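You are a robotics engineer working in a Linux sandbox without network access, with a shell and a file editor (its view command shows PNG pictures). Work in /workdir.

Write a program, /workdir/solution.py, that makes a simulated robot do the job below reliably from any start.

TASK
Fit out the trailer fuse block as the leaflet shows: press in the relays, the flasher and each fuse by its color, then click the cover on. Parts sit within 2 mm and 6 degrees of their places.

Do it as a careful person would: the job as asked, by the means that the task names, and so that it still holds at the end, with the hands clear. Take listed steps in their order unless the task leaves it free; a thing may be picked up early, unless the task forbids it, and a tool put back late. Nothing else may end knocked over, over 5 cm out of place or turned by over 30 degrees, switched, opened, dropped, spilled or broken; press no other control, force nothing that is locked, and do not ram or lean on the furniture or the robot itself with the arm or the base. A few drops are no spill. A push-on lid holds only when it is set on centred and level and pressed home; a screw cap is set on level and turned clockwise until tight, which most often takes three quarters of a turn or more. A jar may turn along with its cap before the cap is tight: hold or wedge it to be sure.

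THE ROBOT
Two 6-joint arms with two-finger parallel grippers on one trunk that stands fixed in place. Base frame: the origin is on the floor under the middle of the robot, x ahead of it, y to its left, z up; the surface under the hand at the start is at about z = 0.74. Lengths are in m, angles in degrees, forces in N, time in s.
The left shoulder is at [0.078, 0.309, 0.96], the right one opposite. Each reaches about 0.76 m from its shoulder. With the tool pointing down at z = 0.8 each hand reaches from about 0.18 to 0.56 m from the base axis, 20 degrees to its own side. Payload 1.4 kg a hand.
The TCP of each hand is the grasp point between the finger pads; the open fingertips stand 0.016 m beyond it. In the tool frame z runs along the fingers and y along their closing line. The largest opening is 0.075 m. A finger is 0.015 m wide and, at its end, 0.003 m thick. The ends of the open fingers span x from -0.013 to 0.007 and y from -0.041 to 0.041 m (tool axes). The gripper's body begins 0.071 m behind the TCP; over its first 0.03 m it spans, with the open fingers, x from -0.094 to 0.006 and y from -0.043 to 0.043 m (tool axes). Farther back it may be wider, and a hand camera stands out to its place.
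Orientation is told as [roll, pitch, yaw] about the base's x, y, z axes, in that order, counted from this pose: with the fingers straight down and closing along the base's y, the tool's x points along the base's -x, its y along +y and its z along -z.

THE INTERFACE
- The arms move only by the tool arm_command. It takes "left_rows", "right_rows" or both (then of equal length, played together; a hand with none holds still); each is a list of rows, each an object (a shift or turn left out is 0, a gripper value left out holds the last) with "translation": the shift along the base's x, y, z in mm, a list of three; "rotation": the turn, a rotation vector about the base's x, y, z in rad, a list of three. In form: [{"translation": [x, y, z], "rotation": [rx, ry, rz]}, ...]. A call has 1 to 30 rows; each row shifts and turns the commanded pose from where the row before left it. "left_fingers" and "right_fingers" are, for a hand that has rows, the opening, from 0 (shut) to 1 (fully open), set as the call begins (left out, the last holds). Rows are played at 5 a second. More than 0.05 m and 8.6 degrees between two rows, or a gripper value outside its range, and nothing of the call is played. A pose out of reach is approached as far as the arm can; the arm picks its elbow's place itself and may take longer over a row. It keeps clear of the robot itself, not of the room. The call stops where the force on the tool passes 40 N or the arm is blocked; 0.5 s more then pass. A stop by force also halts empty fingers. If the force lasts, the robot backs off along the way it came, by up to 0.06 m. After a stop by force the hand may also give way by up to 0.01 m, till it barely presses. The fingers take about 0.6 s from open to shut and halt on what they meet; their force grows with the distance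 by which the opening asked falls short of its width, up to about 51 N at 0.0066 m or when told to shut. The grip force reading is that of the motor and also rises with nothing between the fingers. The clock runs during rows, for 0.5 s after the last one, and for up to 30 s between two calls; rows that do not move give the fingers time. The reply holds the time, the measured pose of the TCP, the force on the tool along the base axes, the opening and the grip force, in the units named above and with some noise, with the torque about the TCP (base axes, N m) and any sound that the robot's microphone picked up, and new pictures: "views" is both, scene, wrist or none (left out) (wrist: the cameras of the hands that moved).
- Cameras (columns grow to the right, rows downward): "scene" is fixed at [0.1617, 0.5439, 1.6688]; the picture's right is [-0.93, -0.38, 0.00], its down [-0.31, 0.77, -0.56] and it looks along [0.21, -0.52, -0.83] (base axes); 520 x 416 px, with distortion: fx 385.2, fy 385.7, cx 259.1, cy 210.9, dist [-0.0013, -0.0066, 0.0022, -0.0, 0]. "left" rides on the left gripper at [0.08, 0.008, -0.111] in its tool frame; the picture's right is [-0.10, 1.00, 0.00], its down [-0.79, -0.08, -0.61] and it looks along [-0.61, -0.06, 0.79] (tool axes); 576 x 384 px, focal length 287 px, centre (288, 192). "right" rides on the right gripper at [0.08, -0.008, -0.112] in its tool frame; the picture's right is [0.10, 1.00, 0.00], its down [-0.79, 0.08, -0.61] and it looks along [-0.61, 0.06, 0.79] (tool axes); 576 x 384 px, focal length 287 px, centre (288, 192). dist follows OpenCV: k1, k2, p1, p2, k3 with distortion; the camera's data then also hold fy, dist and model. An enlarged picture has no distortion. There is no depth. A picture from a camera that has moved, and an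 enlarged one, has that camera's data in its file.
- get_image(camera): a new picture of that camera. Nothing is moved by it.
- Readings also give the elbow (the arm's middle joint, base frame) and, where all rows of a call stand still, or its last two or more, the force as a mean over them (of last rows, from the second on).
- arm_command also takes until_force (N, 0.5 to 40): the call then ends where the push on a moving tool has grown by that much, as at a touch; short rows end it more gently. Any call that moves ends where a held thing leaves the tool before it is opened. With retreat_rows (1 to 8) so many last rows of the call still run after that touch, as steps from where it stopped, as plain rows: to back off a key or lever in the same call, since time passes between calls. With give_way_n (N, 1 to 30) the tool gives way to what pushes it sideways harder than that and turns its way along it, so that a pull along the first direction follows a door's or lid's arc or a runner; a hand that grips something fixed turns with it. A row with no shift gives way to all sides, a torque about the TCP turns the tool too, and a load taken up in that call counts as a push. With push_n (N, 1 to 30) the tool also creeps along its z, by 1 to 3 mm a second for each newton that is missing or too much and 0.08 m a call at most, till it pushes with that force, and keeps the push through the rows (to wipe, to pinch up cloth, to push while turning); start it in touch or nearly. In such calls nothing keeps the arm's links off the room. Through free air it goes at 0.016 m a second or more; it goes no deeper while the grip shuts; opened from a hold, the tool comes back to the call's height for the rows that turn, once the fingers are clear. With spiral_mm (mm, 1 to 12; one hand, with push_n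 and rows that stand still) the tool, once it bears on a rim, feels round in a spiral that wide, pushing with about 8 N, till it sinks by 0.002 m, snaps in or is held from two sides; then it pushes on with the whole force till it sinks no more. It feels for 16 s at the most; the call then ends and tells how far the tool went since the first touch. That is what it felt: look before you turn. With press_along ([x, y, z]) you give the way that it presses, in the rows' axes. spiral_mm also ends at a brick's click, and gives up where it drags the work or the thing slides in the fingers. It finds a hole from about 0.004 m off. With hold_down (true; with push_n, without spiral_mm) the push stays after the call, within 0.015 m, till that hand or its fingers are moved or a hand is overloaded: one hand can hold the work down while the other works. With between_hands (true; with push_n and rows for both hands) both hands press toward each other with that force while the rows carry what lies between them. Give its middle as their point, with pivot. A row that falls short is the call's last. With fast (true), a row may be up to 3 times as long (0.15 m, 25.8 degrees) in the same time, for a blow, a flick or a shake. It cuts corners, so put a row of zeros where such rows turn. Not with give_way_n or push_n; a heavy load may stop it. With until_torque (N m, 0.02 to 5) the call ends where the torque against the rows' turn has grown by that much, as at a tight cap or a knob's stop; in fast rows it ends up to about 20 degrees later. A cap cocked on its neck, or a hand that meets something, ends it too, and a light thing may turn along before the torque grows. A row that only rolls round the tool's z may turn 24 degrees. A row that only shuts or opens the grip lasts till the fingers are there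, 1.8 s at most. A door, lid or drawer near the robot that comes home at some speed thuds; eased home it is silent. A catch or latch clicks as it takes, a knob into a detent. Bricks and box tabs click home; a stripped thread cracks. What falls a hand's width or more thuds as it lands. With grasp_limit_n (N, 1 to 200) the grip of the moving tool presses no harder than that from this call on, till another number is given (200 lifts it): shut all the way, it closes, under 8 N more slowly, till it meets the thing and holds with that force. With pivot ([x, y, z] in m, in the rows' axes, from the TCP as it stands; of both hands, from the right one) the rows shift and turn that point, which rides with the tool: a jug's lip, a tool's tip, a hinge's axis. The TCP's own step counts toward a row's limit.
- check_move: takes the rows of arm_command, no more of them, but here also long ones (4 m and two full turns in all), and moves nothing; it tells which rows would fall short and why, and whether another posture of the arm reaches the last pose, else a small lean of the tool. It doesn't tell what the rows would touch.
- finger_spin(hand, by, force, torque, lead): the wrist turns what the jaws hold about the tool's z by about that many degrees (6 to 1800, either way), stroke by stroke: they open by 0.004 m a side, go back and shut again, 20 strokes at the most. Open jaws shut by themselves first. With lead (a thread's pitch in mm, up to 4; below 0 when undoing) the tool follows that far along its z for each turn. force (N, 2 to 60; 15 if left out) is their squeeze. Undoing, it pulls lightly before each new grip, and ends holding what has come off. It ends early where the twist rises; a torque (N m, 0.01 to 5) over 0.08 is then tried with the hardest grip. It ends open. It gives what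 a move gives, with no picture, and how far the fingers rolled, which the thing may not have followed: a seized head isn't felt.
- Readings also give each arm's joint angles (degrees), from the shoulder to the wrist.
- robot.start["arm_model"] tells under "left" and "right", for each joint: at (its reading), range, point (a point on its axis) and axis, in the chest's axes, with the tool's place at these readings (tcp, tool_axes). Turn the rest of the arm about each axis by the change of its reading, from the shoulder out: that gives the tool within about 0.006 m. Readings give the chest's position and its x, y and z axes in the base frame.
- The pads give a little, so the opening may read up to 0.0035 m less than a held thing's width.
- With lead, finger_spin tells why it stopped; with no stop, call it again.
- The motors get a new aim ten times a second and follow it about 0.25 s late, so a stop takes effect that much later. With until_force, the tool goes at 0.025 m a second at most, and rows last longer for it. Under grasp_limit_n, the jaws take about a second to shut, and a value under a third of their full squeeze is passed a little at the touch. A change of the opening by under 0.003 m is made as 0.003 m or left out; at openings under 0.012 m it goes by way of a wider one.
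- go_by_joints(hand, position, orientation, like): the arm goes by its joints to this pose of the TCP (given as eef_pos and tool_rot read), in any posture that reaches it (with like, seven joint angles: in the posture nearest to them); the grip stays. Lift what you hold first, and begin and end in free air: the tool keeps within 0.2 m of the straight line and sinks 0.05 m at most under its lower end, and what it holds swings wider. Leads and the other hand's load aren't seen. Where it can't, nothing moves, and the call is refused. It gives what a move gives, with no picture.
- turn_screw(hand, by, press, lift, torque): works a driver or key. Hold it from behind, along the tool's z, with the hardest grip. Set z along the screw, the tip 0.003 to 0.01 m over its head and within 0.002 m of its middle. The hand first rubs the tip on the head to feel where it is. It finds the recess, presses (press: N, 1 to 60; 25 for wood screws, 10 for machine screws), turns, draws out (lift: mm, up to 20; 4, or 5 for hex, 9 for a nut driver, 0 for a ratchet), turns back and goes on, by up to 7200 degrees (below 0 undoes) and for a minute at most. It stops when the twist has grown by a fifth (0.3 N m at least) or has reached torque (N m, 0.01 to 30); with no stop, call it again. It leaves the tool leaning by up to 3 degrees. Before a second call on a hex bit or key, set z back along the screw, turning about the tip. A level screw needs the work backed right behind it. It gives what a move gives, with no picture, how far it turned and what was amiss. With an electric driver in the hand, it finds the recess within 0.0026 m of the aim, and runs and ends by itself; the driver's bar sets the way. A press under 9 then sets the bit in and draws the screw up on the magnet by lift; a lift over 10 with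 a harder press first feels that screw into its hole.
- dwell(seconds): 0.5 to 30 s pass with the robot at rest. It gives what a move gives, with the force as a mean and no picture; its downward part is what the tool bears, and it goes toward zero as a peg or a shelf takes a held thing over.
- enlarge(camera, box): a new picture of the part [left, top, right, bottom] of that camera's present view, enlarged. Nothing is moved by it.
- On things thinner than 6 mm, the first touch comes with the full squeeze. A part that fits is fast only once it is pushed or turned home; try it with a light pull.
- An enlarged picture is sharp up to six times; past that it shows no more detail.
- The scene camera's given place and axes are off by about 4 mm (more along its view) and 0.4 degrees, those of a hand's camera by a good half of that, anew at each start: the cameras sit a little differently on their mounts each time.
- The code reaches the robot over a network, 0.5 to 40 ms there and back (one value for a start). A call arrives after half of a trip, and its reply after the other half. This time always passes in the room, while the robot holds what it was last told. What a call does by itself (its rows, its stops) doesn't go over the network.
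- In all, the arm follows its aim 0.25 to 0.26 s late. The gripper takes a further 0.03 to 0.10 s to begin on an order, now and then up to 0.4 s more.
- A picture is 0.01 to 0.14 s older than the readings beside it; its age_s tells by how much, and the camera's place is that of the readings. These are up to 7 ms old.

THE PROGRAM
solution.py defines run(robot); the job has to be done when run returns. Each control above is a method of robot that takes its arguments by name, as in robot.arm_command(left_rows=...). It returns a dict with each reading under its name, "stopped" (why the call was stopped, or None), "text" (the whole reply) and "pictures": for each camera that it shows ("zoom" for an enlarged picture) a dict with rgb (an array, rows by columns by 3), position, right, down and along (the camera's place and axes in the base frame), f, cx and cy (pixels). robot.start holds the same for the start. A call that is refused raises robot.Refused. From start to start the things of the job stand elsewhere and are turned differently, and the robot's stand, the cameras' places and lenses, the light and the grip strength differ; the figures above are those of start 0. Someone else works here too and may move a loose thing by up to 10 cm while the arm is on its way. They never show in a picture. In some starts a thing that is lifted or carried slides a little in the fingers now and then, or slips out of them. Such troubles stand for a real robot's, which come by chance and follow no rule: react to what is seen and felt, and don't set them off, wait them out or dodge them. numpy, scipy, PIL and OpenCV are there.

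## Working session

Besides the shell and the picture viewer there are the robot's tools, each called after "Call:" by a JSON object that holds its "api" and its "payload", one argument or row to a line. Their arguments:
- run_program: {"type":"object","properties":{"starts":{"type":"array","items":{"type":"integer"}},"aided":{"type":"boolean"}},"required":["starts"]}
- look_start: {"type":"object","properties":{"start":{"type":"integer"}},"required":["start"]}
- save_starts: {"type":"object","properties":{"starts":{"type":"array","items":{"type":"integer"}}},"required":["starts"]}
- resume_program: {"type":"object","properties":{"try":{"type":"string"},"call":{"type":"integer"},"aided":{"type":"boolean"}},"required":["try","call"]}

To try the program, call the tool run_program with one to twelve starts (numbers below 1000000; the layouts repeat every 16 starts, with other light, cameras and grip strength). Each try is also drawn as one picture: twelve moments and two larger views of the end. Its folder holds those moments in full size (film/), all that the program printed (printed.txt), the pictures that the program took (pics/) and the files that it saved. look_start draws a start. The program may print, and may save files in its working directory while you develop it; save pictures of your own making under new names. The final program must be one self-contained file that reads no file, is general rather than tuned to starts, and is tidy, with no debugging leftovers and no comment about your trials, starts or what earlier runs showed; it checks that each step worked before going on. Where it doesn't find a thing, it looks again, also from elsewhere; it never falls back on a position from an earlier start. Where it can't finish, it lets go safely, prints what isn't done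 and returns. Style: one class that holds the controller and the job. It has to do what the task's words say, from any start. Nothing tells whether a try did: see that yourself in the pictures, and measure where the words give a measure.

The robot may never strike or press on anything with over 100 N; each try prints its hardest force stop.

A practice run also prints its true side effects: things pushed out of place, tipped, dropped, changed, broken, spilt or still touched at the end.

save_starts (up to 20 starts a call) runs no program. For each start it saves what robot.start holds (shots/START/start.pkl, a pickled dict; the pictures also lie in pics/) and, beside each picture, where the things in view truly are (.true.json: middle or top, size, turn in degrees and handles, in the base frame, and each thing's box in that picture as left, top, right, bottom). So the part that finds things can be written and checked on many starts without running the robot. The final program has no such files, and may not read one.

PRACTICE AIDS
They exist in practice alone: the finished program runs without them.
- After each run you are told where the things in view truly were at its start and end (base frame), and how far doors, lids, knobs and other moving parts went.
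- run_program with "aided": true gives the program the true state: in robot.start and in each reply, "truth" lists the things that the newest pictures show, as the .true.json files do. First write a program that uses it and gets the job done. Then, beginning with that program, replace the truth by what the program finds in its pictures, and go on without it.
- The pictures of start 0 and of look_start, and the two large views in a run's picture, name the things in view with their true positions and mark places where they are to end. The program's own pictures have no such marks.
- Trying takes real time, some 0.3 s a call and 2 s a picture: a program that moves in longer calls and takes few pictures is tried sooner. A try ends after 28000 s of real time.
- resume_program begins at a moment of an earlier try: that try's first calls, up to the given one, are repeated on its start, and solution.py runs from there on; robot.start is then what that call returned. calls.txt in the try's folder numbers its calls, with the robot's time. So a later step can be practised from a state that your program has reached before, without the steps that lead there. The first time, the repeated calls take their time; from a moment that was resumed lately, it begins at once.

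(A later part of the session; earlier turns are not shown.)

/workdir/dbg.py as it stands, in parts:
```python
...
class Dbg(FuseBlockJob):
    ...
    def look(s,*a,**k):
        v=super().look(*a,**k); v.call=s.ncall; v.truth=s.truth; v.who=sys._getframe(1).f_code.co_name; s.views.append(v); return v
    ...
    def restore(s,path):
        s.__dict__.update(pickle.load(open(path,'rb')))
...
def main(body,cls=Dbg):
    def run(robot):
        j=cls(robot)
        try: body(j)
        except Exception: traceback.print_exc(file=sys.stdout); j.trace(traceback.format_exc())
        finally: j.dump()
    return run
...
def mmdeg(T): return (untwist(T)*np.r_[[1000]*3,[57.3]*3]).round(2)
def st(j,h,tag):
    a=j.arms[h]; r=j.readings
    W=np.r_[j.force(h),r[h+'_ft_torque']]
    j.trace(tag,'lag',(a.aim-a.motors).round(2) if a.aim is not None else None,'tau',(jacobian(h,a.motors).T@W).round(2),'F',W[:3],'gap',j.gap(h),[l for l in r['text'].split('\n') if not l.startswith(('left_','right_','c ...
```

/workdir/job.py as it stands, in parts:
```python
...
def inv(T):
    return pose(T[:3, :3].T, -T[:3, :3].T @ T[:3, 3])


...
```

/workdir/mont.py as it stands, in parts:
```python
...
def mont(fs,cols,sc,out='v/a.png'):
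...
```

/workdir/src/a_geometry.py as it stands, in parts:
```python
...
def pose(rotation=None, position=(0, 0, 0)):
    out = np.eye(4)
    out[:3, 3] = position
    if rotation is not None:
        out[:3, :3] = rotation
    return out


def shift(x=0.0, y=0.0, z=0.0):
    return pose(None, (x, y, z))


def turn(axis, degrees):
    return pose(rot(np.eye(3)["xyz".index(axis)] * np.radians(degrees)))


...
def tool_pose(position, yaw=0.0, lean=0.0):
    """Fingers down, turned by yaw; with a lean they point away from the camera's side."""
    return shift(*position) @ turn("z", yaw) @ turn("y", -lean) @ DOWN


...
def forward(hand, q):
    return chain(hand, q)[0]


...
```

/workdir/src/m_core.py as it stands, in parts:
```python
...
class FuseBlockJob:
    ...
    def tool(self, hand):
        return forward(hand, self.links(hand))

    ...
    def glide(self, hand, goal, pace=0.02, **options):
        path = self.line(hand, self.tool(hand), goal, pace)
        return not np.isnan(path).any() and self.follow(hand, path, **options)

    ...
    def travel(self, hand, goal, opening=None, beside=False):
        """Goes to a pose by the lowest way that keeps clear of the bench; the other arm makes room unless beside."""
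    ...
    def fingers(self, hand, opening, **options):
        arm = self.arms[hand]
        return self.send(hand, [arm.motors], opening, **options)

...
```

```bash
cd /workdir; cat src/m_core.py src/n_cal.py; cat dbg.py show.py mont.py build.sh
```

```text
# ---------------------------------------------------------------- the job

OTHER = {"left": "right", "right": "left"}
REST = {hand: tool_pose((0.29, -0.3 * SIDE[hand], 0.95)) for hand in HANDS}
AWAY = {hand: tool_pose((0.24, -0.46 * SIDE[hand], 0.96), -40 * SIDE[hand]) for hand in HANDS}
TIP = np.array([-0.0007, 0, 0.016])


class FuseBlockJob:
    """Controller and job. Poses are 4 x 4 matrices in the base frame, corrected by the calibration."""

    def __init__(self, robot):
        self.robot = robot
        self.readings = {}
        self.arms = {hand: SimpleNamespace(
            motors=None, aim=None, trend=np.zeros(6), friction=np.array([-FRICTION, FRICTION]),
            offsets=np.zeros(6), mount=nominal_mount(hand), fingertips=None, load=None, held=None) for hand in HANDS}
        self.block = self.leaflet = None
        self.sightings, self.racks, self.parts = [], [], []
        self.note(robot.start)

    # ------------------------------------------------------------ readings

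    def note(self, reply):
        self.readings.update(reply)
        for hand, arm in self.arms.items():
            turned = Rotation.from_euler("xyz", self.readings[f"{hand}_tool_rot"], degrees=True).as_matrix()
            motors = inverse(hand, pose(turned, self.readings[f"{hand}_eef_pos"]) @ DOWN)
            told = np.delete(self.readings[f"{hand}_joint angles"], 2)
            motors = np.where(abs(motors - told) < 0.3, (motors + told) / 2, told)
            if arm.motors is not None:
                moved = motors - arm.motors
                arm.trend = np.clip(arm.trend + np.where(abs(moved) > 0.09, moved / 0.125, 0), -1, 1)
            arm.motors = motors
        return reply

    def links(self, hand):
        arm = self.arms[hand]
        return arm.motors + arm.offsets + give(hand, arm.motors, arm.trend)

    def tool(self, hand):
        return forward(hand, self.links(hand))

    def gap(self, hand):
        return self.readings[f"{hand}_finger_gap"]

    def force(self, hand):
        return np.array(self.readings[f"{hand}_wrist_force"])

    def look(self, hand, point=None, zoom=1.0):
        """A picture from a hand's camera, enlarged about a point if zoom is over 1."""
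        arm, tool = self.arms[hand], self.tool(hand)
        view = SimpleNamespace(hand=hand, tool=tool, camera=tool @ arm.mount, motors=arm.motors, trend=arm.trend,
                               screens=[(self.tool(h) @ shift(y=side * self.gap(h) / 2), FINGERS[side])
                                        for h in HANDS for side in (-1, 1)])
        view.screens.append((tool, GRIPPER))
        if zoom > 1:
            view.f, view.centre = FOCAL, PICTURE / 2
            box = (PICTURE / zoom).astype(int)
            corner = np.clip(project(view, point) - box / 2, 0, PICTURE - box).astype(int)
            picture = self.robot.enlarge(camera=hand, box=[int(v) for v in (*corner, *(corner + box))])["pictures"]["zoom"]
        else:
            picture = self.robot.get_image(camera=hand)["pictures"][hand]
        view.rgb, view.f, view.centre = picture["rgb"], picture["f"], np.array([picture["cx"], picture["cy"]]) - 0.5
        return view

    # ------------------------------------------------------------ motion

    def motors_for(self, hand, links, trend=0.0):
        return links - self.arms[hand].offsets - give(hand, links, trend)

    def anchor(self, hand):
        """Sets the arm's aim to where it stands, so that the aim is known."""
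        arm = self.arms[hand]
        motors = np.clip(arm.motors, LOWEST, HIGHEST)
        T = forward(hand, motors)
        angles = Rotation.from_matrix((T @ DOWN)[:3, :3]).as_euler("xyz", degrees=True)
        self.note(self.robot.go_by_joints(hand=hand, position=T[:3, 3].tolist(), orientation=angles.tolist()))
        arm.aim = motors

    def send(self, hand, aims, opening=None, **options):
        """Plays joint aims, one to a row. False if the arm was stopped or fell short."""
        arm = self.arms[hand]
        if arm.aim is None:
            self.anchor(hand)
        if opening is not None:
            options[f"{hand}_fingers"] = float(np.clip(opening / WIDEST, 0, 1))
        aims = np.clip(aims, LOWEST + 0.3, HIGHEST - 0.3)
        rows, last = [], forward(hand, arm.aim)
        for T in (forward(hand, aim) for aim in aims):
            move, turning = T[:3, 3] - last[:3, 3], rotvec(T[:3, :3] @ last[:3, :3].T)
            pieces = int(max(np.linalg.norm(move) / 0.049, np.linalg.norm(turning) / np.radians(8.5))) + 1
            rows += [{"translation": (move / pieces / MM).tolist(), "rotation": (turning / pieces).tolist()}] * pieces
            last = T
        for first in range(0, len(rows), 30):
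            reply = self.note(self.robot.arm_command(**{f"{hand}_rows": rows[first:first + 30]}, **options))
            options.pop(f"{hand}_fingers", None)
            if reply["stopped"] or "short" in reply["text"]:
                self.trace("stopped", hand, reply["stopped"], [l for l in reply["text"].split("\n") if "short" in l])
                arm.aim = None
                return False
        arm.aim = aims[-1]
        return True

    def follow(self, hand, path, **options):
        """Leads the links along a path of joint angles, each aim ahead of its joint by the friction."""
        arm = self.arms[hand]
        start, last, trend, aims = arm.motors, self.links(hand), arm.trend, []
        for links in path:
            way = np.clip((links - last) / 0.04, -1, 1)
            trend = np.clip(trend + (links - last) / 0.125, -1, 1)
            aims.append(self.motors_for(hand, links, trend) + abs(way) * np.where(way > 0, *arm.friction[::-1]))
            last = links
        return self.send(hand, aims, **options)

    def line(self, hand, start, goal, pace=0.03, turning=7.0):
        """Joint angles along a straight way, a row's worth apart."""
        count = int(max(np.linalg.norm(goal[:3, 3] - start[:3, 3]) / pace, angle_between(start, goal) / turning)) + 1
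        return inverse(hand, np.array([between(start, goal, (k + 1) / count) for k in range(count)]))

    def swing(self, hand, start, goal):
        """Joint angles along the way on which all joints turn evenly."""
        first, last = inverse(hand, start), inverse(hand, goal)
        fine = np.linspace(first, last, 13)
        poses = [forward(hand, q) for q in fine]
        count = max(max(np.linalg.norm(a[:3, 3] - b[:3, 3]) / 0.042, angle_between(a, b) / 7.5)
                    for a, b in zip(poses, poses[1:])) * 12
        return np.linspace(first, last, int(max(count, abs(last - first).max() / 12)) + 2)[1:]

    def glide(self, hand, goal, pace=0.02, **options):
        path = self.line(hand, self.tool(hand), goal, pace)
        return not np.isnan(path).any() and self.follow(hand, path, **options)

    def nudge(self, hand, goal, free=True):
        """One small step to a pose. In free air, what the joints fall short by tells their friction."""
        arm = self.arms[hand]
        if arm.aim is None:
            self.anchor(hand)
        wanted = np.nan_to_num(inverse(hand, goal) - self.links(hand))
        way = np.sign(wanted) * (abs(wanted) > 0.07)
        slack = PLAY * (way - arm.trend) * abs(way) * [1, 0, 0, 0, 0.5, 1]
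        aim = np.where(way != 0, arm.motors + wanted + slack + np.where(way > 0, *arm.friction[::-1]), arm.aim)
        if not self.send(hand, [aim]):
            return False
        self.trace("  nudge", hand, wanted.round(2), "left", (inverse(hand, goal) - self.links(hand)).round(2),
                   "lag", (aim - arm.motors).round(2))
        for j in np.flatnonzero(way * free):
            side = int(way[j] > 0)
            lag = arm.friction[side, j] + 0.5 * (aim[j] - arm.motors[j] - arm.friction[side, j])
            arm.friction[side, j] = way[j] * np.clip(way[j] * lag, 0.1, 2.5 * FRICTION[j])
        return True

    def approach(self, hand, goal, back, steps=(0.016, 0.007, 0.0025, 0), within=1.5 * MM):
        """Comes to a pose against the direction back, in shrinking steps that keep the joints sliding."""
        for distance in steps:
            if not self.nudge(hand, shift(*back * distance) @ goal, free=distance > 0.002):
                return False
        for _ in range(3):
            miss = at(self.tool(hand), TIP) - at(goal, TIP)
            self.trace("approach", hand, (miss / MM).round(1))
            if abs(miss).max() < within:
                return True
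            self.nudge(hand, goal, free=False)
        return np.linalg.norm(at(self.tool(hand), TIP) - at(goal, TIP)) < 2.5 * within

    def travel(self, hand, goal, opening=None, beside=False):
        """Goes to a pose by the lowest way that keeps clear of the bench; the other arm makes room unless beside."""
        arm, start = self.arms[hand], self.tool(hand)
        balls = hand_balls(max(self.gap(hand), opening or 0))
        if arm.load:
            balls = np.vstack([balls, np.c_[at(arm.held, arm.load.shape.hull), np.full(len(arm.load.shape.hull), MM)]])
        boxes, ways = self.obstacles(), []
        needed = min(0.022, *(clearance(hand, np.array([start, goal]), balls, boxes) - 0.002))
        raised = [[shift(z=max(0, level - T[2, 3])) @ T for T in (start, goal)] for level in (0.85, 0.89, 0.94, 1.0)]
        for stops in [[]] + raised + [[raised[k][0], REST[hand], raised[k][1]] for k in (0, 2)]:
            stops = [start] + [T for T in stops if joint_room(inverse(hand, T)) > 1] + [goal]
            path = np.vstack([self.swing(hand, a, b) for a, b in zip(stops, stops[1:]) if not np.allclose(a, b)]
                             or [inverse(hand, goal)])
            fine = np.vstack([path, (path + np.vstack([self.links(hand), path[:-1]])) / 2])
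            ways.append((clearance(hand, np.array([forward(hand, q) for q in fine]), balls, boxes).min(), path))
            if ways[-1][0] >= needed:
                break
        room, path = max(ways, key=lambda way: way[0])
        self.trace("travel", hand, goal[:3, 3].round(3), "ways", len(ways), "rows", len(path), "room %.3f %.3f" % (room, needed))
        if room < min(0.006, needed):
            return False
        other = OTHER[hand]
        there = arm_balls(other, self.links(other))
        if not beside and min(ball_distance(arm_balls(hand, q), there) for q in path) < 0.04:
            self.travel(other, AWAY[other], beside=True)
        return self.follow(hand, path, opening=opening)

    def fingers(self, hand, opening, **options):
        arm = self.arms[hand]
        return self.send(hand, [arm.motors], opening, **options)

    # ------------------------------------------------------------ calibration

    def sight_block(self, view, span=0.04):
        """Finds the block in a view and keeps the sighting for the calibration."""
        fit = find_block(view, inv(view.camera) @ self.block, span)
        if fit:
            self.sightings.append(SimpleNamespace(hand=view.hand, fit=fit,
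                                                  links=view.motors + give(view.hand, view.motors, view.trend)))
        return fit

    def calibrate(self):
        """Fits the joints' offsets, the cameras' mounts and the block's place to all sightings."""
        slop = np.diag(np.r_[[0.6 * MM] * 3, [np.radians(0.12)] * 3] ** 2)
        whiten = [np.linalg.inv(np.linalg.cholesky(slop + s.fit.spread)) for s in self.sightings]
        doubt = np.r_[0.8, 0.7, 0.7, 2.5, 2.5, 2.5, [1.7 * MM] * 3, [np.radians(0.25)] * 3]

        def unpack(x):
            arms = {hand: (y[:6], nominal_mount(hand) @ twist(y[6:])) for hand, y in zip(HANDS, x[4:].reshape(2, 12))}
            return shift(*x[:3]) @ turn("z", x[3]), arms

        def misfit(x):
            block, arms = unpack(x)
            out = [x[4:] / np.tile(doubt, 2), [(x[2] - TABLE_Z - BLOCK_HEIGHT) / (1.0 * MM), x[3] / 10]]
            for s, W in zip(self.sightings, whiten):
                offsets, mount = arms[s.hand]
                out.append(W @ untwist(inv(forward(s.hand, s.links + offsets) @ mount @ s.fit.pose) @ block))
            for hand, arm in self.arms.items():
                if arm.fingertips is not None:
                    tips = at(inv(arms[hand][1]), FINGERTIPS)
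                    out.append((tips[:, :2] / tips[:, 2:] - arm.fingertips).ravel() / 0.0015)
            return np.concatenate(out)

        x = least_squares(misfit, np.r_[self.block[:3, 3], yaw_of(self.block), np.zeros(24)],
                          x_scale=np.r_[[MM] * 3, 1, doubt, doubt], loss="soft_l1", f_scale=2.5).x
        self.block, arms = unpack(x)
        for hand, arm in self.arms.items():
            arm.offsets, arm.mount = arms[hand]
        self.trace("calibrated", x[:4], "rms", misfit(x)[26:].std(), [(y[:6].round(2), (y[6:9] / MM).round(1)) for y in x[4:].reshape(2, 12)])

    def view_pose(self, hand, target, distance, yaw, lean, side=0.0, row=100):
        """The tool's pose from which its camera sees the target at this distance, in this picture row."""
        T = turn("z", yaw) @ turn("x", side) @ tool_pose((0, 0, 0), 0, lean)
        ray = unit(np.array([0, (row - 192) / 287, 1]))
        return shift(*(target - at(T @ self.arms[hand].mount, ray * distance))) @ T

    def trace(self, *words):
        pass

    # ------------------------------------------------------------ learning the arms and the bench

    def fixtures(self):
        """Boxes round what stands fast: the robot's stand, the block on its board and the leaflets."""
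        ground = self.block @ shift(z=-BLOCK_HEIGHT)
        boxes = STAND + [box(ground, (0.135, 0.245, 0.026)), box(ground, (0.113, 0.219, 2 * BLOCK_HEIGHT)),
                         box(ground @ shift(0.26, -0.23, 0.135), (0.2, 0.44, 0.28))]
        foot = ground @ shift(0.085, 0.24) if self.leaflet is None else self.leaflet
        length = 0.5 if self.leaflet is None else 0.44
        return boxes + [box(foot @ turn("y", LEAFLET_LEAN) @ shift(0.05, 0, 0.15), (0.1, length, 0.32))]

    def obstacles(self, but=None):
        lying = [shape_box(part.shape, part.pose) for part in self.parts if part.pose is not None and part is not but]
        return [TABLE] + self.fixtures() + self.racks + lying

    def block_viewpoints(self, hand):
        """A few poses that see the block, with the wrist's joints set very differently."""
        target = at(self.block, [-0.012, 0, 0])
        choices = list(itertools.product((0.24, 0.29, 0.34, 0.39, 0.44, 0.5), range(-135, 91, 15),
                                         (-10, 5, 20, 35, 50), (-30, -15, 0, 15, 30)))
        poses = np.array([self.view_pose(hand, target, *choice) for choice in choices])
        q = inverse(hand, poses)
        distance = np.array(choices)[:, 0]
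        eyes = (poses @ self.arms[hand].mount)[:, :3, 3]
        ok = (joint_room(q) > 6) & (poses[:, 2, 3] > 0.87) & ((eyes - target)[:, 2] / distance > 0.55)
        ok[ok] = clearance(hand, poses[ok], hand_balls(WIDEST), self.fixtures()) > 0.025
        poses, q, distance = poses[ok], q[ok], distance[ok]
        low, high = np.percentile(q[:, 3:], [5, 95], axis=0)
        low, high = np.maximum(low, [0, 60, -70]), np.minimum(high, [80, 120, 70])
        chosen = []
        for wish in ((0.2, 0.2, 0), (0.9, 0.8, 0.2), (0.1, 1, 0.5), (0.9, 0, 0.7), (0.4, 0.6, 1)):
            off = (q[:, 3:] - low) / (high - low) - wish
            chosen.append(poses[((off ** 2) @ [0.5, 1, 2] + 3 * distance).argmin()])
        return chosen

    def learn_arm(self, hand):
        """Calibrates one arm and its camera on the block and on its own fingertips."""
        arm, views = self.arms[hand], []
        for T in self.block_viewpoints(hand):
            self.travel(hand, T)
            views.append(self.look(hand))
            centre = self.block[:3, 3]
            zoom = np.linalg.norm(views[-1].camera[:3, 3] - centre) / 0.18
            if self.sight_block(self.look(hand, centre, zoom), 0.06):
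                self.calibrate()
        tips = find_fingertips(views, arm.mount)
        if tips is not None:
            arm.fingertips = (tips - views[0].centre) / views[0].f
            self.calibrate()
        return tips is not None and sum(s.hand == hand for s in self.sightings) >= 3

    def viewpoint(self, hand, target, distances, rows=(90,)):
        """The pose from which the hand's camera looks down on the target most steeply, or None."""
        choices = np.array(list(itertools.product(distances, range(-90, 91, 15), (-25, -15, -5, 5, 15, 30), (0,), rows)))
        poses = np.array([self.view_pose(hand, target, *choice) for choice in choices])
        q = inverse(hand, poses)
        steep = unit((poses @ self.arms[hand].mount)[:, :3, 3] - target)[:, 2]
        cost = 6 * (1 - steep) + abs(choices[:, 1]) / 200 + 5 * abs(choices[:, 0] - distances[0])
        ok = joint_room(q) > 6
        ok[ok] = clearance(hand, poses[ok], hand_balls(self.gap(hand)), self.obstacles()) > 0.025
        return poses[ok][cost[ok].argmin()] if ok.any() else None

import sys,time,pickle,traceback,os
sys.path.insert(0,'/workdir')
from job import *
np.set_printoptions(precision=4,suppress=True,linewidth=220)
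class Dbg(FuseBlockJob):
    """development wrapper: trace file, kept views"""
    def __init__(s,robot):
        s.tf=open('trace.txt','w'); s.views=[]; s.t0=time.time(); s.ncall=0
        outer=s
        class Count:
            def __getattr__(self,k):
                v=getattr(robot,k)
                if k in('start','Refused'): return v
                def f(**kw):
                    r=v(**kw); outer.ncall+=1
                    if 'truth' in r: outer.truth=r['truth']
                    return r
                return f
        s.truth=robot.start.get('truth')
        super().__init__(Count())
    def trace(s,*w):
        print('#%d t%.1f'%(s.ncall,s.readings.get('clock',0)),*w,file=s.tf,flush=True)
    def look(s,*a,**k):
        v=super().look(*a,**k); v.call=s.ncall; v.truth=s.truth; v.who=sys._getframe(1).f_code.co_name; s.views.append(v); return v
    def state(s):
        return {k:v for k,v in s.__dict__.items() if k not in('robot','tf','views','readings','t0','truth','ncall')}
    def checkpoint(s,name):
        pickle.dump(s.state(),open(f'state_{name}.pkl','wb')); s.trace('CHECKPOINT',name)
    def restore(s,path):
        s.__dict__.update(pickle.load(open(path,'rb')))
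    def dump(s):
        pickle.dump(s.views,open('views.pkl','wb')); pickle.dump(s.state(),open('state_end.pkl','wb'))
        print('real %.0f s'%(time.time()-s.t0))
    def go(s,hand,T,**kw): return s.follow(hand,s.swing(hand,s.tool(hand),T),**kw)
def main(body,cls=Dbg):
    def run(robot):
        j=cls(robot)
        try: body(j)
        except Exception: traceback.print_exc(file=sys.stdout); j.trace(traceback.format_exc())
        finally: j.dump()
    return run
def quickcal(j):
    j.go('left',tool_pose((.28,.3,.97)))
    j.go('right',tool_pose((.36,-.22,.95)))
    j.block=shift(.48,-.22,.778); v=j.look('right'); fit=j.sight_block(v,.2)
    j.block=v.camera@fit.pose; j.calibrate()
    for h in('right','left'):
        j.trace('learn',h,j.learn_arm(h),[s.fit.support for s in j.sightings])

def scr(j,v):
    v.screens=[(j.tool(h)@shift(y=s*j.gap(h)/2),FINGERS[s]) for h in HANDS for s in(-1,1)]; return v
def mmdeg(T): return (untwist(T)*np.r_[[1000]*3,[57.3]*3]).round(2)
def st(j,h,tag):
    a=j.arms[h]; r=j.readings
    W=np.r_[j.force(h),r[h+'_ft_torque']]
    j.trace(tag,'lag',(a.aim-a.motors).round(2) if a.aim is not None else None,'tau',(jacobian(h,a.motors).T@W).round(2),'F',W[:3],'gap',j.gap(h),[l for l in r['text'].split('\n') if not l.startswith(('left_','right_','chest','clock')) and 'joints allow' not in l])
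import sys; sys.path.insert(0,'/workdir')
from job import *
from mont import mont
import pickle
np.set_printoptions(precision=3,suppress=True,linewidth=200)
def overlay(v,items,scale=1,text=None):
    im=cv2.resize(v.rgb[...,::-1],None,fx=scale,fy=scale,interpolation=cv2.INTER_CUBIC).copy()
    for k,(shape,T) in enumerate(items):
        if T is None: continue
        s=outline(shape,at(inv(T),v.camera[:3,3]),screens_in(v,T))
        for u in (project(v,at(T,s.points))+.5)*scale-.5:
            if abs(u).max()<5000: cv2.circle(im,(int(u[0]*16),int(u[1]*16)),16,[(0,255,0),(255,0,255),(0,255,255),(255,255,0)][k%4],-1,cv2.LINE_AA,4)
    if text: cv2.putText(im,text,(4,18),0,.55,(0,255,255),2)
    return im
import cv2,numpy as np,glob,sys
# mont.py rundir cols scale idx...
def mont(fs,cols,sc,out='v/a.png'):
    ims=[]
    for f in fs:
        im=cv2.imread(f) if isinstance(f,str) else f
        if sc!=1: im=cv2.resize(im,None,fx=sc,fy=sc,interpolation=cv2.INTER_AREA if sc<1 else cv2.INTER_CUBIC)
        im=im.copy()
        if isinstance(f,str): cv2.putText(im,f.split('/')[-1][:-4],(4,14),0,.45,(0,255,255),1)
        ims.append(im)
    H=max(i.shape[0] for i in ims);W=max(i.shape[1] for i in ims)
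    rows=(len(ims)+cols-1)//cols
    o=np.zeros((H*rows,W*cols,3),np.uint8)
    for k,i in enumerate(ims): o[k//cols*H:k//cols*H+i.shape[0],k%cols*W:k%cols*W+i.shape[1]]=i
    cv2.imwrite(out,o)
if __name__=='__main__':
    d=sorted(glob.glob(f'runs/{sys.argv[1]}*'))[-1]
    fs=[f for f in sorted(glob.glob(d+'/pics/*.png')) if '000_' not in f]
    if len(sys.argv)>4: fs=[fs[int(i)] for i in sys.argv[4:]]
    print(len(fs)); mont(fs,int(sys.argv[2]),float(sys.argv[3]))
#!/bin/bash
cd /workdir; cat src/*.py > job.py
```

```bash
cd /workdir; cat solution.py; cat t11.py; ls runs/015*; ls runs; python3 -c "
import json,glob
for f in sorted(glob.glob('shots/0/pics/*true*'))[:1]:
    print(json.dumps(json.load(open(f)))[:3000])
"
```

```text
import sys; sys.path.insert(0,'/workdir')
from dbg import *
def body(j):
    quickcal(j); j.checkpoint('cal')
    for h,dx,dy in(('left',.04,.12),('left',.04,.32),('left',-.13,.32),('left',-.13,.12),('right',-.13,-.05),('right',-.1,-.28),('right',.04,-.28)):
        P=at(j.block,[dx,dy,-BLOCK_HEIGHT])
        T=j.viewpoint(h,P,(.34,.3,.38))
        if T is None: j.trace('none',h,dx,dy); continue
        j.travel(h,T,opening=0.); v=j.look(h)
        if dy<-.2:
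            c=[t for t in j.robot.start['truth']+j.truth if t['name']=='fuse cover']
            if c: j.look(h,np.array(c[0]['centre']),1.6)
run=main(body)
from show import *
# part frame: z to head. giver approaches from side s*y, camera side toward head
def giver(s,lean,zc=.007,deep=.003):
    # tool z = -s*y ; tool x = +z
    R=np.c_[[0,0,1.],np.cross([0,-s,0.],[0,0,1.]),[0,-s,0.]]
    return pose(R,(0,-s*deep,zc))@turn('y',lean)@shift(.0007,0,-.016)
def taker(lean,tip=.009): return tool_pose((0,0,tip),0,lean)@shift(.0007,0,-.016)
Rs=Rotation.random(20000,random_state=0).as_matrix()
for s in(1,-1):
  for gl in(-20,0,20):
   for tl in(15,):
    best=[]
    for P in itertools.product((.28,.34,.40,.46),(-.1,-.05,0,.05,.1),(.80,.86)):
        H=np.tile(np.eye(4),(len(Rs),1,1));H[:,:3,:3]=Rs;H[:,:3,3]=P
        L,R=H@giver(s,gl),H@taker(tl)
        ok=(L[:,2,2]<-.05)&(R[:,2,2]<-.05); L,R,H=L[ok],R[ok],H[ok]
        ql,qr=inverse('left',L),inverse('right',R)
        m=np.minimum(joint_room(ql),joint_room(qr))
        for k in np.argsort(-m)[:60]:
            if m[k]>0 and clearance('left',L[k:k+1],hand_balls(.04),[TABLE]+STAND)>.02 and clearance('right',R[k:k+1],hand_balls(.04),[TABLE]+STAND)>.02:
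                best.append((m[k],P,ql[k].round(),qr[k].round(),L[k,:3,2].round(2),R[k,:3,2].round(2))); break
    best.sort(key=lambda b:-b[0])
    print(s,gl,tl,len(best))
    for b in best[:3]: print('    ',round(b[0]),*b[1:])
print(giver(1,20)[:3,2])
runs/015_start12:
calls.txt
film
film.png
pics
printed.txt
solution.py
state_cal.pkl
state_end.pkl
trace.txt
views.pkl

runs/015_start2:
calls.txt
film
film.png
pics
printed.txt
solution.py
state_cal.pkl
state_end.pkl
trace.txt
views.pkl

runs/015_start5:
calls.txt
film
film.png
pics
printed.txt
solution.py
state_cal.pkl
state_end.pkl
trace.txt
views.pkl

runs/015_start9:
calls.txt
film
film.png
pics
printed.txt
solution.py
state_cal.pkl
state_end.pkl
trace.txt
views.pkl
002_start3
003_start3
004_start3
005_start13
005_start4
005_start6
006_start6
007_start3
007_start7
008_start3
008_start7
009_start14
009_start3
010_start3
011_start3
012_start3
013_start3
014_start16
014_start17
014_start18
014_start19
014_start20
014_start21
014_start22
014_start23
014_start25
014_start26
014_start28
014_start31
015_start12
015_start2
015_start5
015_start9
{"time_s": 0.0, "things": [{"name": "maxi fuse", "centre": [0.415, -0.009, 0.763], "size": [0.009, 0.029, 0.034], "yaw": -90.0, "tilt": 0, "foot_top_z": [0.745, 0.78]}, {"name": "maxi fuse", "centre": [0.48, 0.136, 0.744], "size": [0.009, 0.029, 0.034], "yaw": -150.0, "tilt": 88, "foot_top_z": [0.739, 0.749], "box": [86, 212, 116, 234]}, {"name": "maxi fuse", "centre": [0.337, -0.203, 0.744], "size": [0.009, 0.029, 0.034], "yaw": 54.0, "tilt": 88, "foot_top_z": [0.739, 0.749]}, {"name": "maxi fuse", "centre": [0.366, -0.085, 0.744], "size": [0.009, 0.029, 0.034], "yaw": -177.0, "tilt": 88, "foot_top_z": [0.739, 0.749]}, {"name": "maxi fuse", "centre": [0.356, 0.002, 0.744], "size": [0.009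, 0.029, 0.034], "yaw": -105.0, "tilt": 88, "foot_top_z": [0.739, 0.749]}, {"name": "maxi fuse", "centre": [0.415, -0.047, 0.763], "size": [0.009, 0.029, 0.034], "yaw": -90.0, "tilt": 0, "foot_top_z": [0.745, 0.78]}, {"name": "cube relay", "centre": [0.573, 0.213, 0.754], "size": [0.028, 0.028, 0.037], "yaw": -8.0, "tilt": 90, "foot_top_z": [0.74, 0.768]}, {"name": "cube relay", "centre": [0.535, 0.035, 0.765], "size": [0.028, 0.028, 0.037], "yaw": -90.0, "tilt": 0, "foot_top_z": [0.747, 0.784], "box": [27, 251, 63, 275]}, {"name": "flasher can", "centre": [0.621, -0.041, 0.755], "size": [0.031, 0.031, 0.041], "yaw": -15.0, "tilt": 91, "foot_top_z": [0.734, 0.777], "box": [21, 280, 52, 298]}, {"name": "fuse cover", "centre": [0.516, -0.555, 0.776], "size": [0.217, 0.111, 0.072], "yaw": 70.0, "tilt": 0, "foot_top_z": [0.74, 0.812]}]}
```

View /workdir/start0/pics/000_scene.png

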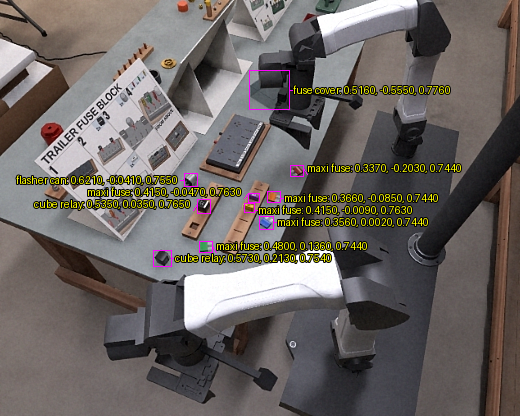

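```bash
cd /workdir; python3 t11.py | head -30; grep -n CHECK runs/015_start2/trace.txt; tail -3 runs/015_start2/calls.txt; python3 - <<'E'
import json,glob,numpy as np
for s in range(16):
    f=sorted(glob.glob(f'shots/{s}/pics/*true*'))
    th={}
    for g in f:
        for t in json.load(open(g))['things']:
            th[(t['name'],tuple(t['centre']))]=t
    print(s,' | '.join('%s %.2f %.2f %d%s'%(t['name'].split()[-1][:3],t['centre'][0],t['centre'][1],t['yaw'],'R' if t['tilt']<20 else '') for t in th.values()))
E
```

```text
1 -20 15 40
     49 (0.46, 0.05, 0.8) [16. 50. 84. 39. 55. 67.] [ 45.  35. 116. -20. 113.  68.] [-0.05 -0.59 -0.81] [ 0.76  0.21 -0.61]
     49 (0.46, 0.05, 0.86) [15. 36. 98. 24. 51. 65.] [ 51.  29. 119. -26. 128.  59.] [ 0.12 -0.68 -0.72] [ 0.9   0.12 -0.42]
     49 (0.46, 0, 0.86) [21. 42. 87. 31. 52. 67.] [ 46.  23. 126. -24. 127.  62.] [ 0.03 -0.68 -0.74] [ 0.89  0.06 -0.46]
1 0 15 40
     45 (0.46, 0.1, 0.86) [ 9. 37. 94. 40. 54. 73.] [ 42.  34. 120. -40.  92.  62.] [ 0.04 -0.6  -0.8 ] [ 0.71  0.58 -0.4 ]
     44 (0.46, 0.1, 0.8) [ 8. 50. 88. 41. 49. 74.] [ 40.  42. 113. -31.  87.  63.] [-0.07 -0.65 -0.76] [ 0.61  0.57 -0.55]
     43 (0.4, 0.1, 0.86) [  8.  28. 114.  26.  45.  63.] [ 55.  28. 129. -43. 117.  59.] [ 0.05 -0.72 -0.69] [ 0.84  0.41 -0.37]
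1 20 15 35
     37 (0.4, 0.1, 0.8) [ 7. 52. 95. 48. 39. 71.] [ 41.  39. 125. -43.  79.  74.] [-0.25 -0.75 -0.61] [ 0.51  0.69 -0.52]
     37 (0.34, 0.1, 0.86) [  8.  34. 113.  47.  39.  72.] [ 48.  21. 136. -35.  85.  77.] [-0.25 -0.75 -0.61] [ 0.51  0.69 -0.52]
     36 (0.4, 0.1, 0.86) [  8.  36. 101.  46.  46.  77.] [ 40.  33. 131. -52.  77.  73.] [-0.14 -0.68 -0.72] [ 0.55  0.75 -0.36]
-1 -20 15 35
     44 (0.34, 0.05, 0.8) [ 20.  44. 100.  42.  46.  38.] [ 68.  34. 111.  12. 118. -71.] [-0.3  -0.63 -0.72] [ 0.56  0.14 -0.82]
     44 (0.34, 0, 0.8) [26. 46. 96. 37. 46. 47.] [ 65.  27. 124.   5. 116. -74.] [-0.3  -0.63 -0.72] [ 0.56  0.14 -0.82]
     43 (0.34, 0.1, 0.8) [ 11.  40. 108.  39.  45.  34.] [ 70.  40. 100.  16. 117. -75.] [-0.23 -0.67 -0.71] [ 0.55  0.18 -0.82]
-1 0 15 35
     35 (0.34, 0.05, 0.8) [18. 53. 91. 53. 40. 36.] [ 66.  28. 127. -11. 111. -83.] [-0.42 -0.67 -0.61] [ 0.55  0.35 -0.76]
     34 (0.28, 0, 0.86) [ 28.  39. 103.  50.  36.  59.] [ 64.   0. 139.   6.  97. -81.] [-0.48 -0.66 -0.58] [ 0.36  0.45 -0.82]
     34 (0.28, 0.05, 0.86) [ 22.  32. 110.  54.  45.  66.] [ 61.   4. 141.  -9.  83. -84.] [-0.44 -0.59 -0.68] [ 0.23  0.66 -0.72]
-1 20 15 34
     28 (0.28, 0.1, 0.86) [  9.  33. 119.  57.  38.  79.] [ 47.  19. 136. -25.  42. -90.] [-0.42 -0.73 -0.53] [-0.19  0.88 -0.44]
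     26 (0.34, 0.1, 0.8) [11. 51. 95. 61. 49. 62.] [ 50.  39. 140. -62.  64. -87.] [-0.46 -0.58 -0.67] [ 0.18  0.89 -0.41]
     26 (0.28, 0.05, 0.86) [ 19.  42. 105.  62.  35.  61.] [ 56.   5. 149. -26.  73. -85.] [-0.54 -0.68 -0.51] [ 0.18  0.79 -0.59]
[ 0.    -0.94   0.342]
26:#36 t39.5 CHECKPOINT cal
50 55.1 s arm_command
51 55.1 s get_image
52 55.1 s enlarge
0 fus 0.41 -0.01 -90R | fus 0.48 0.14 -150 | fus 0.34 -0.20 54 | fus 0.37 -0.09 -177 | fus 0.36 0.00 -105 | fus 0.41 -0.05 -90R | rel 0.57 0.21 -8 | rel 0.54 0.04 -90R | can 0.62 -0.04 -15 | cov 0.52 -0.56 70R
1 fus 0.30 0.05 -1 | fus 0.30 0.26 139 | fus 0.36 0.01 -90R | fus 0.28 0.10 -92 | fus 0.32 0.17 -117 | fus 0.31 -0.09 -51 | rel 0.53 0.23 81 | rel 0.41 0.15 93 | can 0.39 -0.24 -121 | cov 0.44 -0.39 10R | lea 0.70 0.11 -99R
2 fus 0.35 0.16 -69 | fus 0.54 0.33 21 | fus 0.46 -0.06 -60 | fus 0.47 0.19 67 | fus 0.43 0.33 -9 | fus 0.44 0.01 151 | rel 0.49 0.24 149 | rel 0.54 0.18 -90R | can 0.35 0.08 -111 | cov 0.48 -0.34 -45R
3 fus 0.38 -0.12 -8 | fus 0.26 0.10 33 | fus 0.25 -0.11 -154 | fus 0.32 -0.02 -90R | fus 0.23 -0.04 -65 | fus 0.29 -0.26 -60 | rel 0.37 0.07 -163 | rel 0.38 0.01 22 | can 0.48 -0.03 -22 | cov 0.36 -0.54 104R | lea 0.67 -0.03 -96R
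4 fus 0.37 0.11 -95 | fus 0.24 0.27 -180 | fus 0.26 0.05 -159 | fus 0.26 0.12 -106 | fus 0.37 0.22 110 | fus 0.31 -0.06 -28 | rel 0.55 0.24 91 | rel 0.51 0.18 -100 | can 0.51 0.09 75 | cov 0.39 -0.41 -113R | lea 0.68 0.18 -89R
5 fus 0.29 0.11 0 | fus 0.36 0.23 -142 | fus 0.38 -0.11 73 | fus 0.43 0.12 -14 | fus 0.30 0.20 -102 | fus 0.38 0.01 -85R | rel 0.47 0.23 -165 | rel 0.58 0.11 -156 | can 0.53 0.02 -105 | cov 0.42 -0.45 -18R
6 fus 0.26 0.01 32 | fus 0.40 0.22 -98 | fus 0.35 -0.19 37 | fus 0.25 -0.06 19 | fus 0.36 0.11 170 | fus 0.36 -0.11 -32 | rel 0.50 0.15 126 | rel 0.43 0.09 -90R | can 0.49 0.04 156 | cov 0.37 -0.41 -2R | lea 0.65 0.07 -88R
7 fus 0.27 0.13 6 | fus 0.38 0.31 -103 | fus 0.29 -0.03 -110 | fus 0.30 0.19 -44 | fus 0.41 0.06 -3 | fus 0.28 0.07 -166 | rel 0.53 0.29 -135 | rel 0.44 0.16 134 | can 0.45 0.27 70 | cov 0.43 -0.45 136R
8 fus 0.32 0.04 -90R | fus 0.24 0.22 28 | fus 0.27 -0.06 -167 | fus 0.23 0.11 128 | fus 0.42 0.26 140 | fus 0.23 0.01 -174 | rel 0.49 0.09 -19 | rel 0.43 0.09 -90R | can 0.51 -0.03 -6 | cov 0.42 -0.46 -143R | lea 0.68 0.07 -84R
9 fus 0.53 -0.13 175 | fus 0.54 0.11 149 | fus 0.47 -0.14 -90R | fus 0.38 -0.01 159 | fus 0.53 0.04 79 | fus 0.40 -0.21 -63 | rel 0.58 0.05 -90R | rel 0.58 -0.01 -90R | can 0.42 -0.31 -129 | cov 0.54 -0.55 42R
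10 fus 0.30 -0.02 -140 | fus 0.31 0.22 -37 | fus 0.29 -0.15 -10 | fus 0.31 0.04 -44 | fus 0.29 0.14 174 | fus 0.38 -0.21 -39 | rel 0.54 0.21 -21 | rel 0.57 0.08 7 | can 0.30 -0.22 -5 | cov 0.43 -0.57 -162R
11 fus 0.40 -0.09 -147 | fus 0.30 0.21 70 | fus 0.29 -0.14 128 | fus 0.29 0.04 -27 | fus 0.30 0.12 163 | fus 0.29 -0.05 -108 | rel 0.41 0.05 6 | rel 0.48 0.09 -90R | can 0.56 0.18 -148 | cov 0.46 -0.48 129R
12 fus 0.27 0.09 -90R | fus 0.20 0.25 85 | fus 0.21 -0.06 -142 | fus 0.19 0.17 125 | fus 0.27 0.32 34 | fus 0.20 0.06 -35 | rel 0.33 0.29 -120 | rel 0.34 0.19 138 | can 0.31 -0.01 86 | cov 0.44 -0.43 -96R | lea 0.66 0.11 -93R
13 fus 0.33 -0.05 21 | fus 0.49 0.29 1 | fus 0.54 0.04 55 | fus 0.30 0.08 66 | fus 0.31 0.24 -81 | fus 0.36 0.05 -90R | rel 0.42 0.15 1 | rel 0.57 0.15 -129 | can 0.35 -0.15 143 | cov 0.43 -0.42 171R | lea 0.73 0.10 -88R
14 fus 0.27 -0.01 -90R | fus 0.21 0.18 -109 | fus 0.23 -0.16 97 | fus 0.42 0.17 18 | fus 0.33 0.07 -126 | fus 0.27 -0.05 -90R | rel 0.36 0.21 -179 | rel 0.49 0.04 -48 | can 0.28 -0.32 141 | cov 0.31 -0.48 77R | lea 0.62 -0.45 90R | lea 0.65 0.00 -92R
15 fus 0.39 -0.04 60 | fus 0.41 0.08 -82 | fus 0.41 -0.22 -45 | fus 0.52 -0.02 94 | fus 0.51 0.13 178 | fus 0.51 -0.13 62 | rel 0.56 0.16 95 | rel 0.58 0.04 -90R | can 0.47 -0.21 -124 | cov 0.54 -0.52 154R
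```

```bash
cd /workdir; cat > solution.py <<'E'
import sys; sys.path.insert(0,'/workdir')
from dbg import *
def giver(s,lean,zc=.007,deep=.003):
    R=np.c_[[0,0,1.],np.cross([0,-s,0.],[0,0,1.]),[0,-s,0.]]
    return pose(R,(0,-s*deep,zc))@turn('y',lean)@shift(.0007,0,-.016)
def taker(lean,tip=.009): return tool_pose((0,0,tip),0,lean)@shift(.0007,0,-.016)
def body(j):
    j.restore('/workdir/runs/015_start2/state_cal.pkl')
    L=forward('left',np.array([9,37,94,40,54,73.])); H=L@inv(giver(1,0)); R=H@taker(15)
    print(j.travel('left',L,opening=.029))
    print(j.travel('right',R@shift(z=-.07),opening=.022,beside=True))
    for d in(.05,.03,.02,.01,0,-.005):
        ok=j.glide('right',R@shift(z=-d)); st(j,'right','d%.3f'%d)
        print(d,ok,mmdeg(inv(R)@j.tool('right')),[l for l in j.readings['text'].split('\n') if 'short' in l or 'meet' in l])
        if d in(.03,0):
            j.look('right'); j.look('left')
    j.fingers('right',.009); st(j,'right','shut')
    j.fingers('left',.045); print(j.glide('left',L@shift(z=-.05))); st(j,'left','back')
run=main(body)
E
```

```text
(no output)
```

Call:
{"api": "resume_program", "payload": {
  "try": "015_start2",
  "call": 36,
  "aided": true
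}}

```text
start 2: the program ran to its end; ended at 54 s after 15 calls; force stops 0; side effects: none; picture: runs/016_start2/film.png
truly, at the start (base frame, m): maxi fuse middle [0.355, 0.156, 0.744], turned -69.0 degrees; maxi fuse middle [0.543, 0.328, 0.744], turned 21.0 degrees; maxi fuse middle [0.462, -0.057, 0.744], turned -60.0 degrees; maxi fuse middle [0.469, 0.188, 0.744], turned 67.0 degrees; maxi fuse middle [0.435, 0.325, 0.744], turned -9.0 degrees; maxi fuse middle [0.44, 0.015, 0.744], turned 151.0 degrees; cube relay middle [0.486, 0.245, 0.754], turned 149.0 degrees; cube relay middle [0.535, 0.185, 0.765], turned -90.0 degrees; flasher can middle [0.353, 0.084, 0.755], turned -111.0 degrees; fuse cover middle [0.478, -0.345, 0.776], turned -45.0 degrees
truly, at the end (base frame, m): maxi fuse middle [0.355, 0.156, 0.744], turned -69.0 degrees; maxi fuse middle [0.543, 0.328, 0.744], turned 21.0 degrees; maxi fuse middle [0.462, -0.057, 0.744], turned -60.0 degrees; maxi fuse middle [0.469, 0.188, 0.744], turned 67.0 degrees; maxi fuse middle [0.435, 0.325, 0.744], turned -9.0 degrees; maxi fuse middle [0.44, 0.015, 0.744], turned 151.0 degrees; cube relay middle [0.486, 0.245, 0.754], turned 149.0 degrees; cube relay middle [0.535, 0.185, 0.765], turned -90.0 degrees; flasher can middle [0.353, 0.084, 0.755], turned -111.0 degrees; fuse cover middle [0.478, -0.345, 0.776], turned -45.0 degrees; fuse leaflet middle [0.788, 0.167, 0.873], turned -83.0 degrees
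True
True
0.05 True [ -2.33   0.1  -49.23   0.18  -0.25  -0.02] []
0.03 True [ -0.81   0.84 -29.84  -0.01  -0.14   0.04] []
0.02 True [ -0.33   1.84 -19.99  -0.39   0.09   0.03] []
0.01 True [-0.55  1.3  -9.62 -0.39  0.02  0.09] []
0 True [-1.57  2.27  0.01 -0.31 -0.33  0.03] []
-0.005 True [-1.51  2.37  5.27 -0.26 -0.17  0.05] []
True
real 23 s
```

```bash
cd /workdir; python3 mont.py 016 2 1; cat runs/016*/trace.txt | cut -c1-250
```

```text
5
#0 t39.5 travel left [0.453 0.104 0.872] ways 1 rows 9 room 0.060 0.022
#1 t42.2 travel right [0.392 0.046 0.897] ways 1 rows 18 room 0.044 0.022
#3 t47.4 d0.050 lag [-0.32  1.13 -0.78 -1.32 -0.8   0.79] tau [ 0.41 -0.56  0.11 -0.06 -0.18 -0.02] F [-2.  -1.   1.5] gap 0.0216 []
#4 t48.1 d0.030 lag [ 0.32  1.17 -0.97 -1.07 -0.91  0.66] tau [-0.28 -0.26  0.06 -0.02  0.09 -0.03] F [-0.3 -1.1  0.7] gap 0.0216 []
#7 t48.8 d0.020 lag [-0.27  1.14 -1.01  1.14 -0.51 -0.67] tau [ 0.35 -0.14  0.43  0.09 -0.14  0.02] F [-2.  -1.1  0.5] gap 0.0216 []
#8 t49.5 d0.010 lag [-0.21  1.02 -1.01  1.29  1.2  -0.5 ] tau [ 0.15  0.3   0.53  0.19 -0.09  0.01] F [-1.1 -0.8 -0.5] gap 0.0216 []
#9 t50.2 d0.000 lag [ 0.06  1.24 -1.03  1.19  0.65 -0.7 ] tau [ 0.36 -0.06  0.57  0.14 -0.19  0.01] F [-2.2 -1.5  0.4] gap 0.0216 []
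#12 t51.0 d-0.005 lag [-0.22  1.21 -0.87  0.93 -0.71 -0.58] tau [ 0.27 -0.64  0.19 -0.09 -0.12  0.05] F [-2.3 -1.6  1.5] gap 0.0216 []
#13 t51.7 shut lag [-0.02  0.06  0.06 -0.07  0.05 -0.1 ] tau [ 0.09 -0.39 -0.15 -0.12 -0.05  0.  ] F [-0.5 -0.3  0.8] gap 0.0092 []
#15 t54.0 back lag [-0.44 -1.34 -1.14  1.85 -1.12 -1.43] tau [ 0.07  0.71  0.43 -0.01  0.28 -0.01] F [ 0.  -0.2 -1.9] gap 0.0456 []
```

View /workdir/v/a.png

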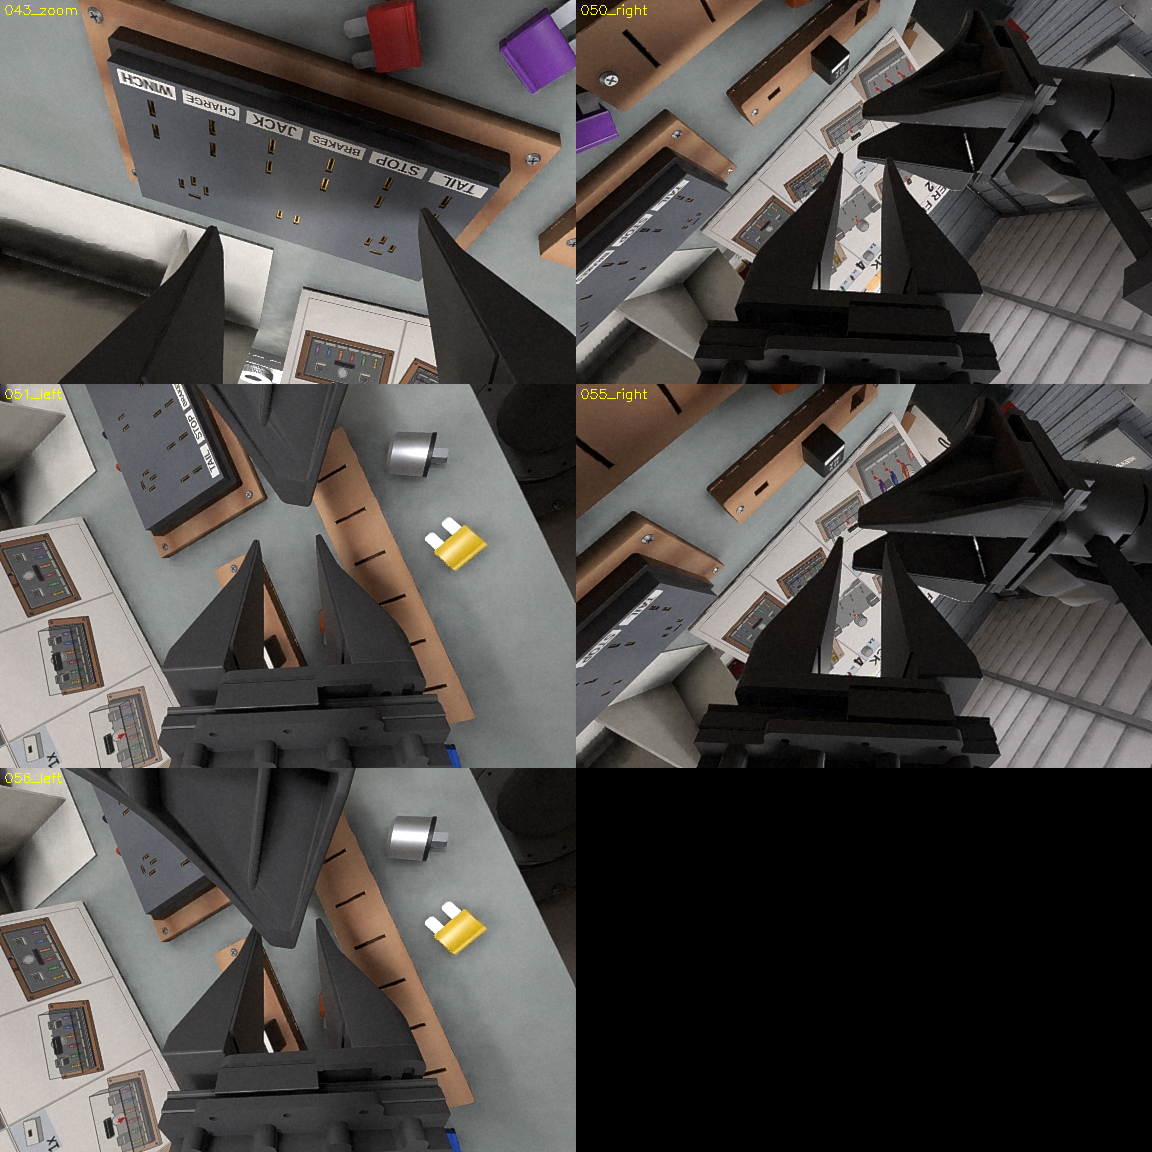

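```bash
cd /workdir; cat > t12.py <<'E'
from show import *
ims=[]
for s in (2,5):
    V=[v for v in pickle.load(open(f'runs/015_start{s}/views.pkl','rb')) if v.who=='body']
    for v in V[1:]:
        ims.append(v.rgb[:300,:,::-1]); print(s,v.camera[:3,3],v.f)
mont(ims,3,.9)
E
python3 t12.py
```

```text
2 [0.42  0.224 1.025] 286.6
2 [0.369 0.227 1.029] 286.6
2 [0.412 0.005 1.072] 286.6
2 [ 0.397 -0.139  1.078] 286.6
2 [ 0.373 -0.387  1.033] 286.6
2 [ 0.373 -0.387  1.033] 458.6
2 [ 0.392 -0.397  1.024] 286.6
2 [ 0.392 -0.397  1.024] 458.6
5 [0.538 0.111 1.042] 286.6
5 [0.304 0.116 1.069] 286.6
5 [ 0.346 -0.079  1.084] 286.6
5 [ 0.28 -0.25  1.07] 286.6
5 [ 0.305 -0.499  1.069] 286.6
5 [ 0.305 -0.499  1.069] 458.6
5 [ 0.533 -0.434  1.077] 286.6
5 [ 0.533 -0.434  1.077] 458.6
```

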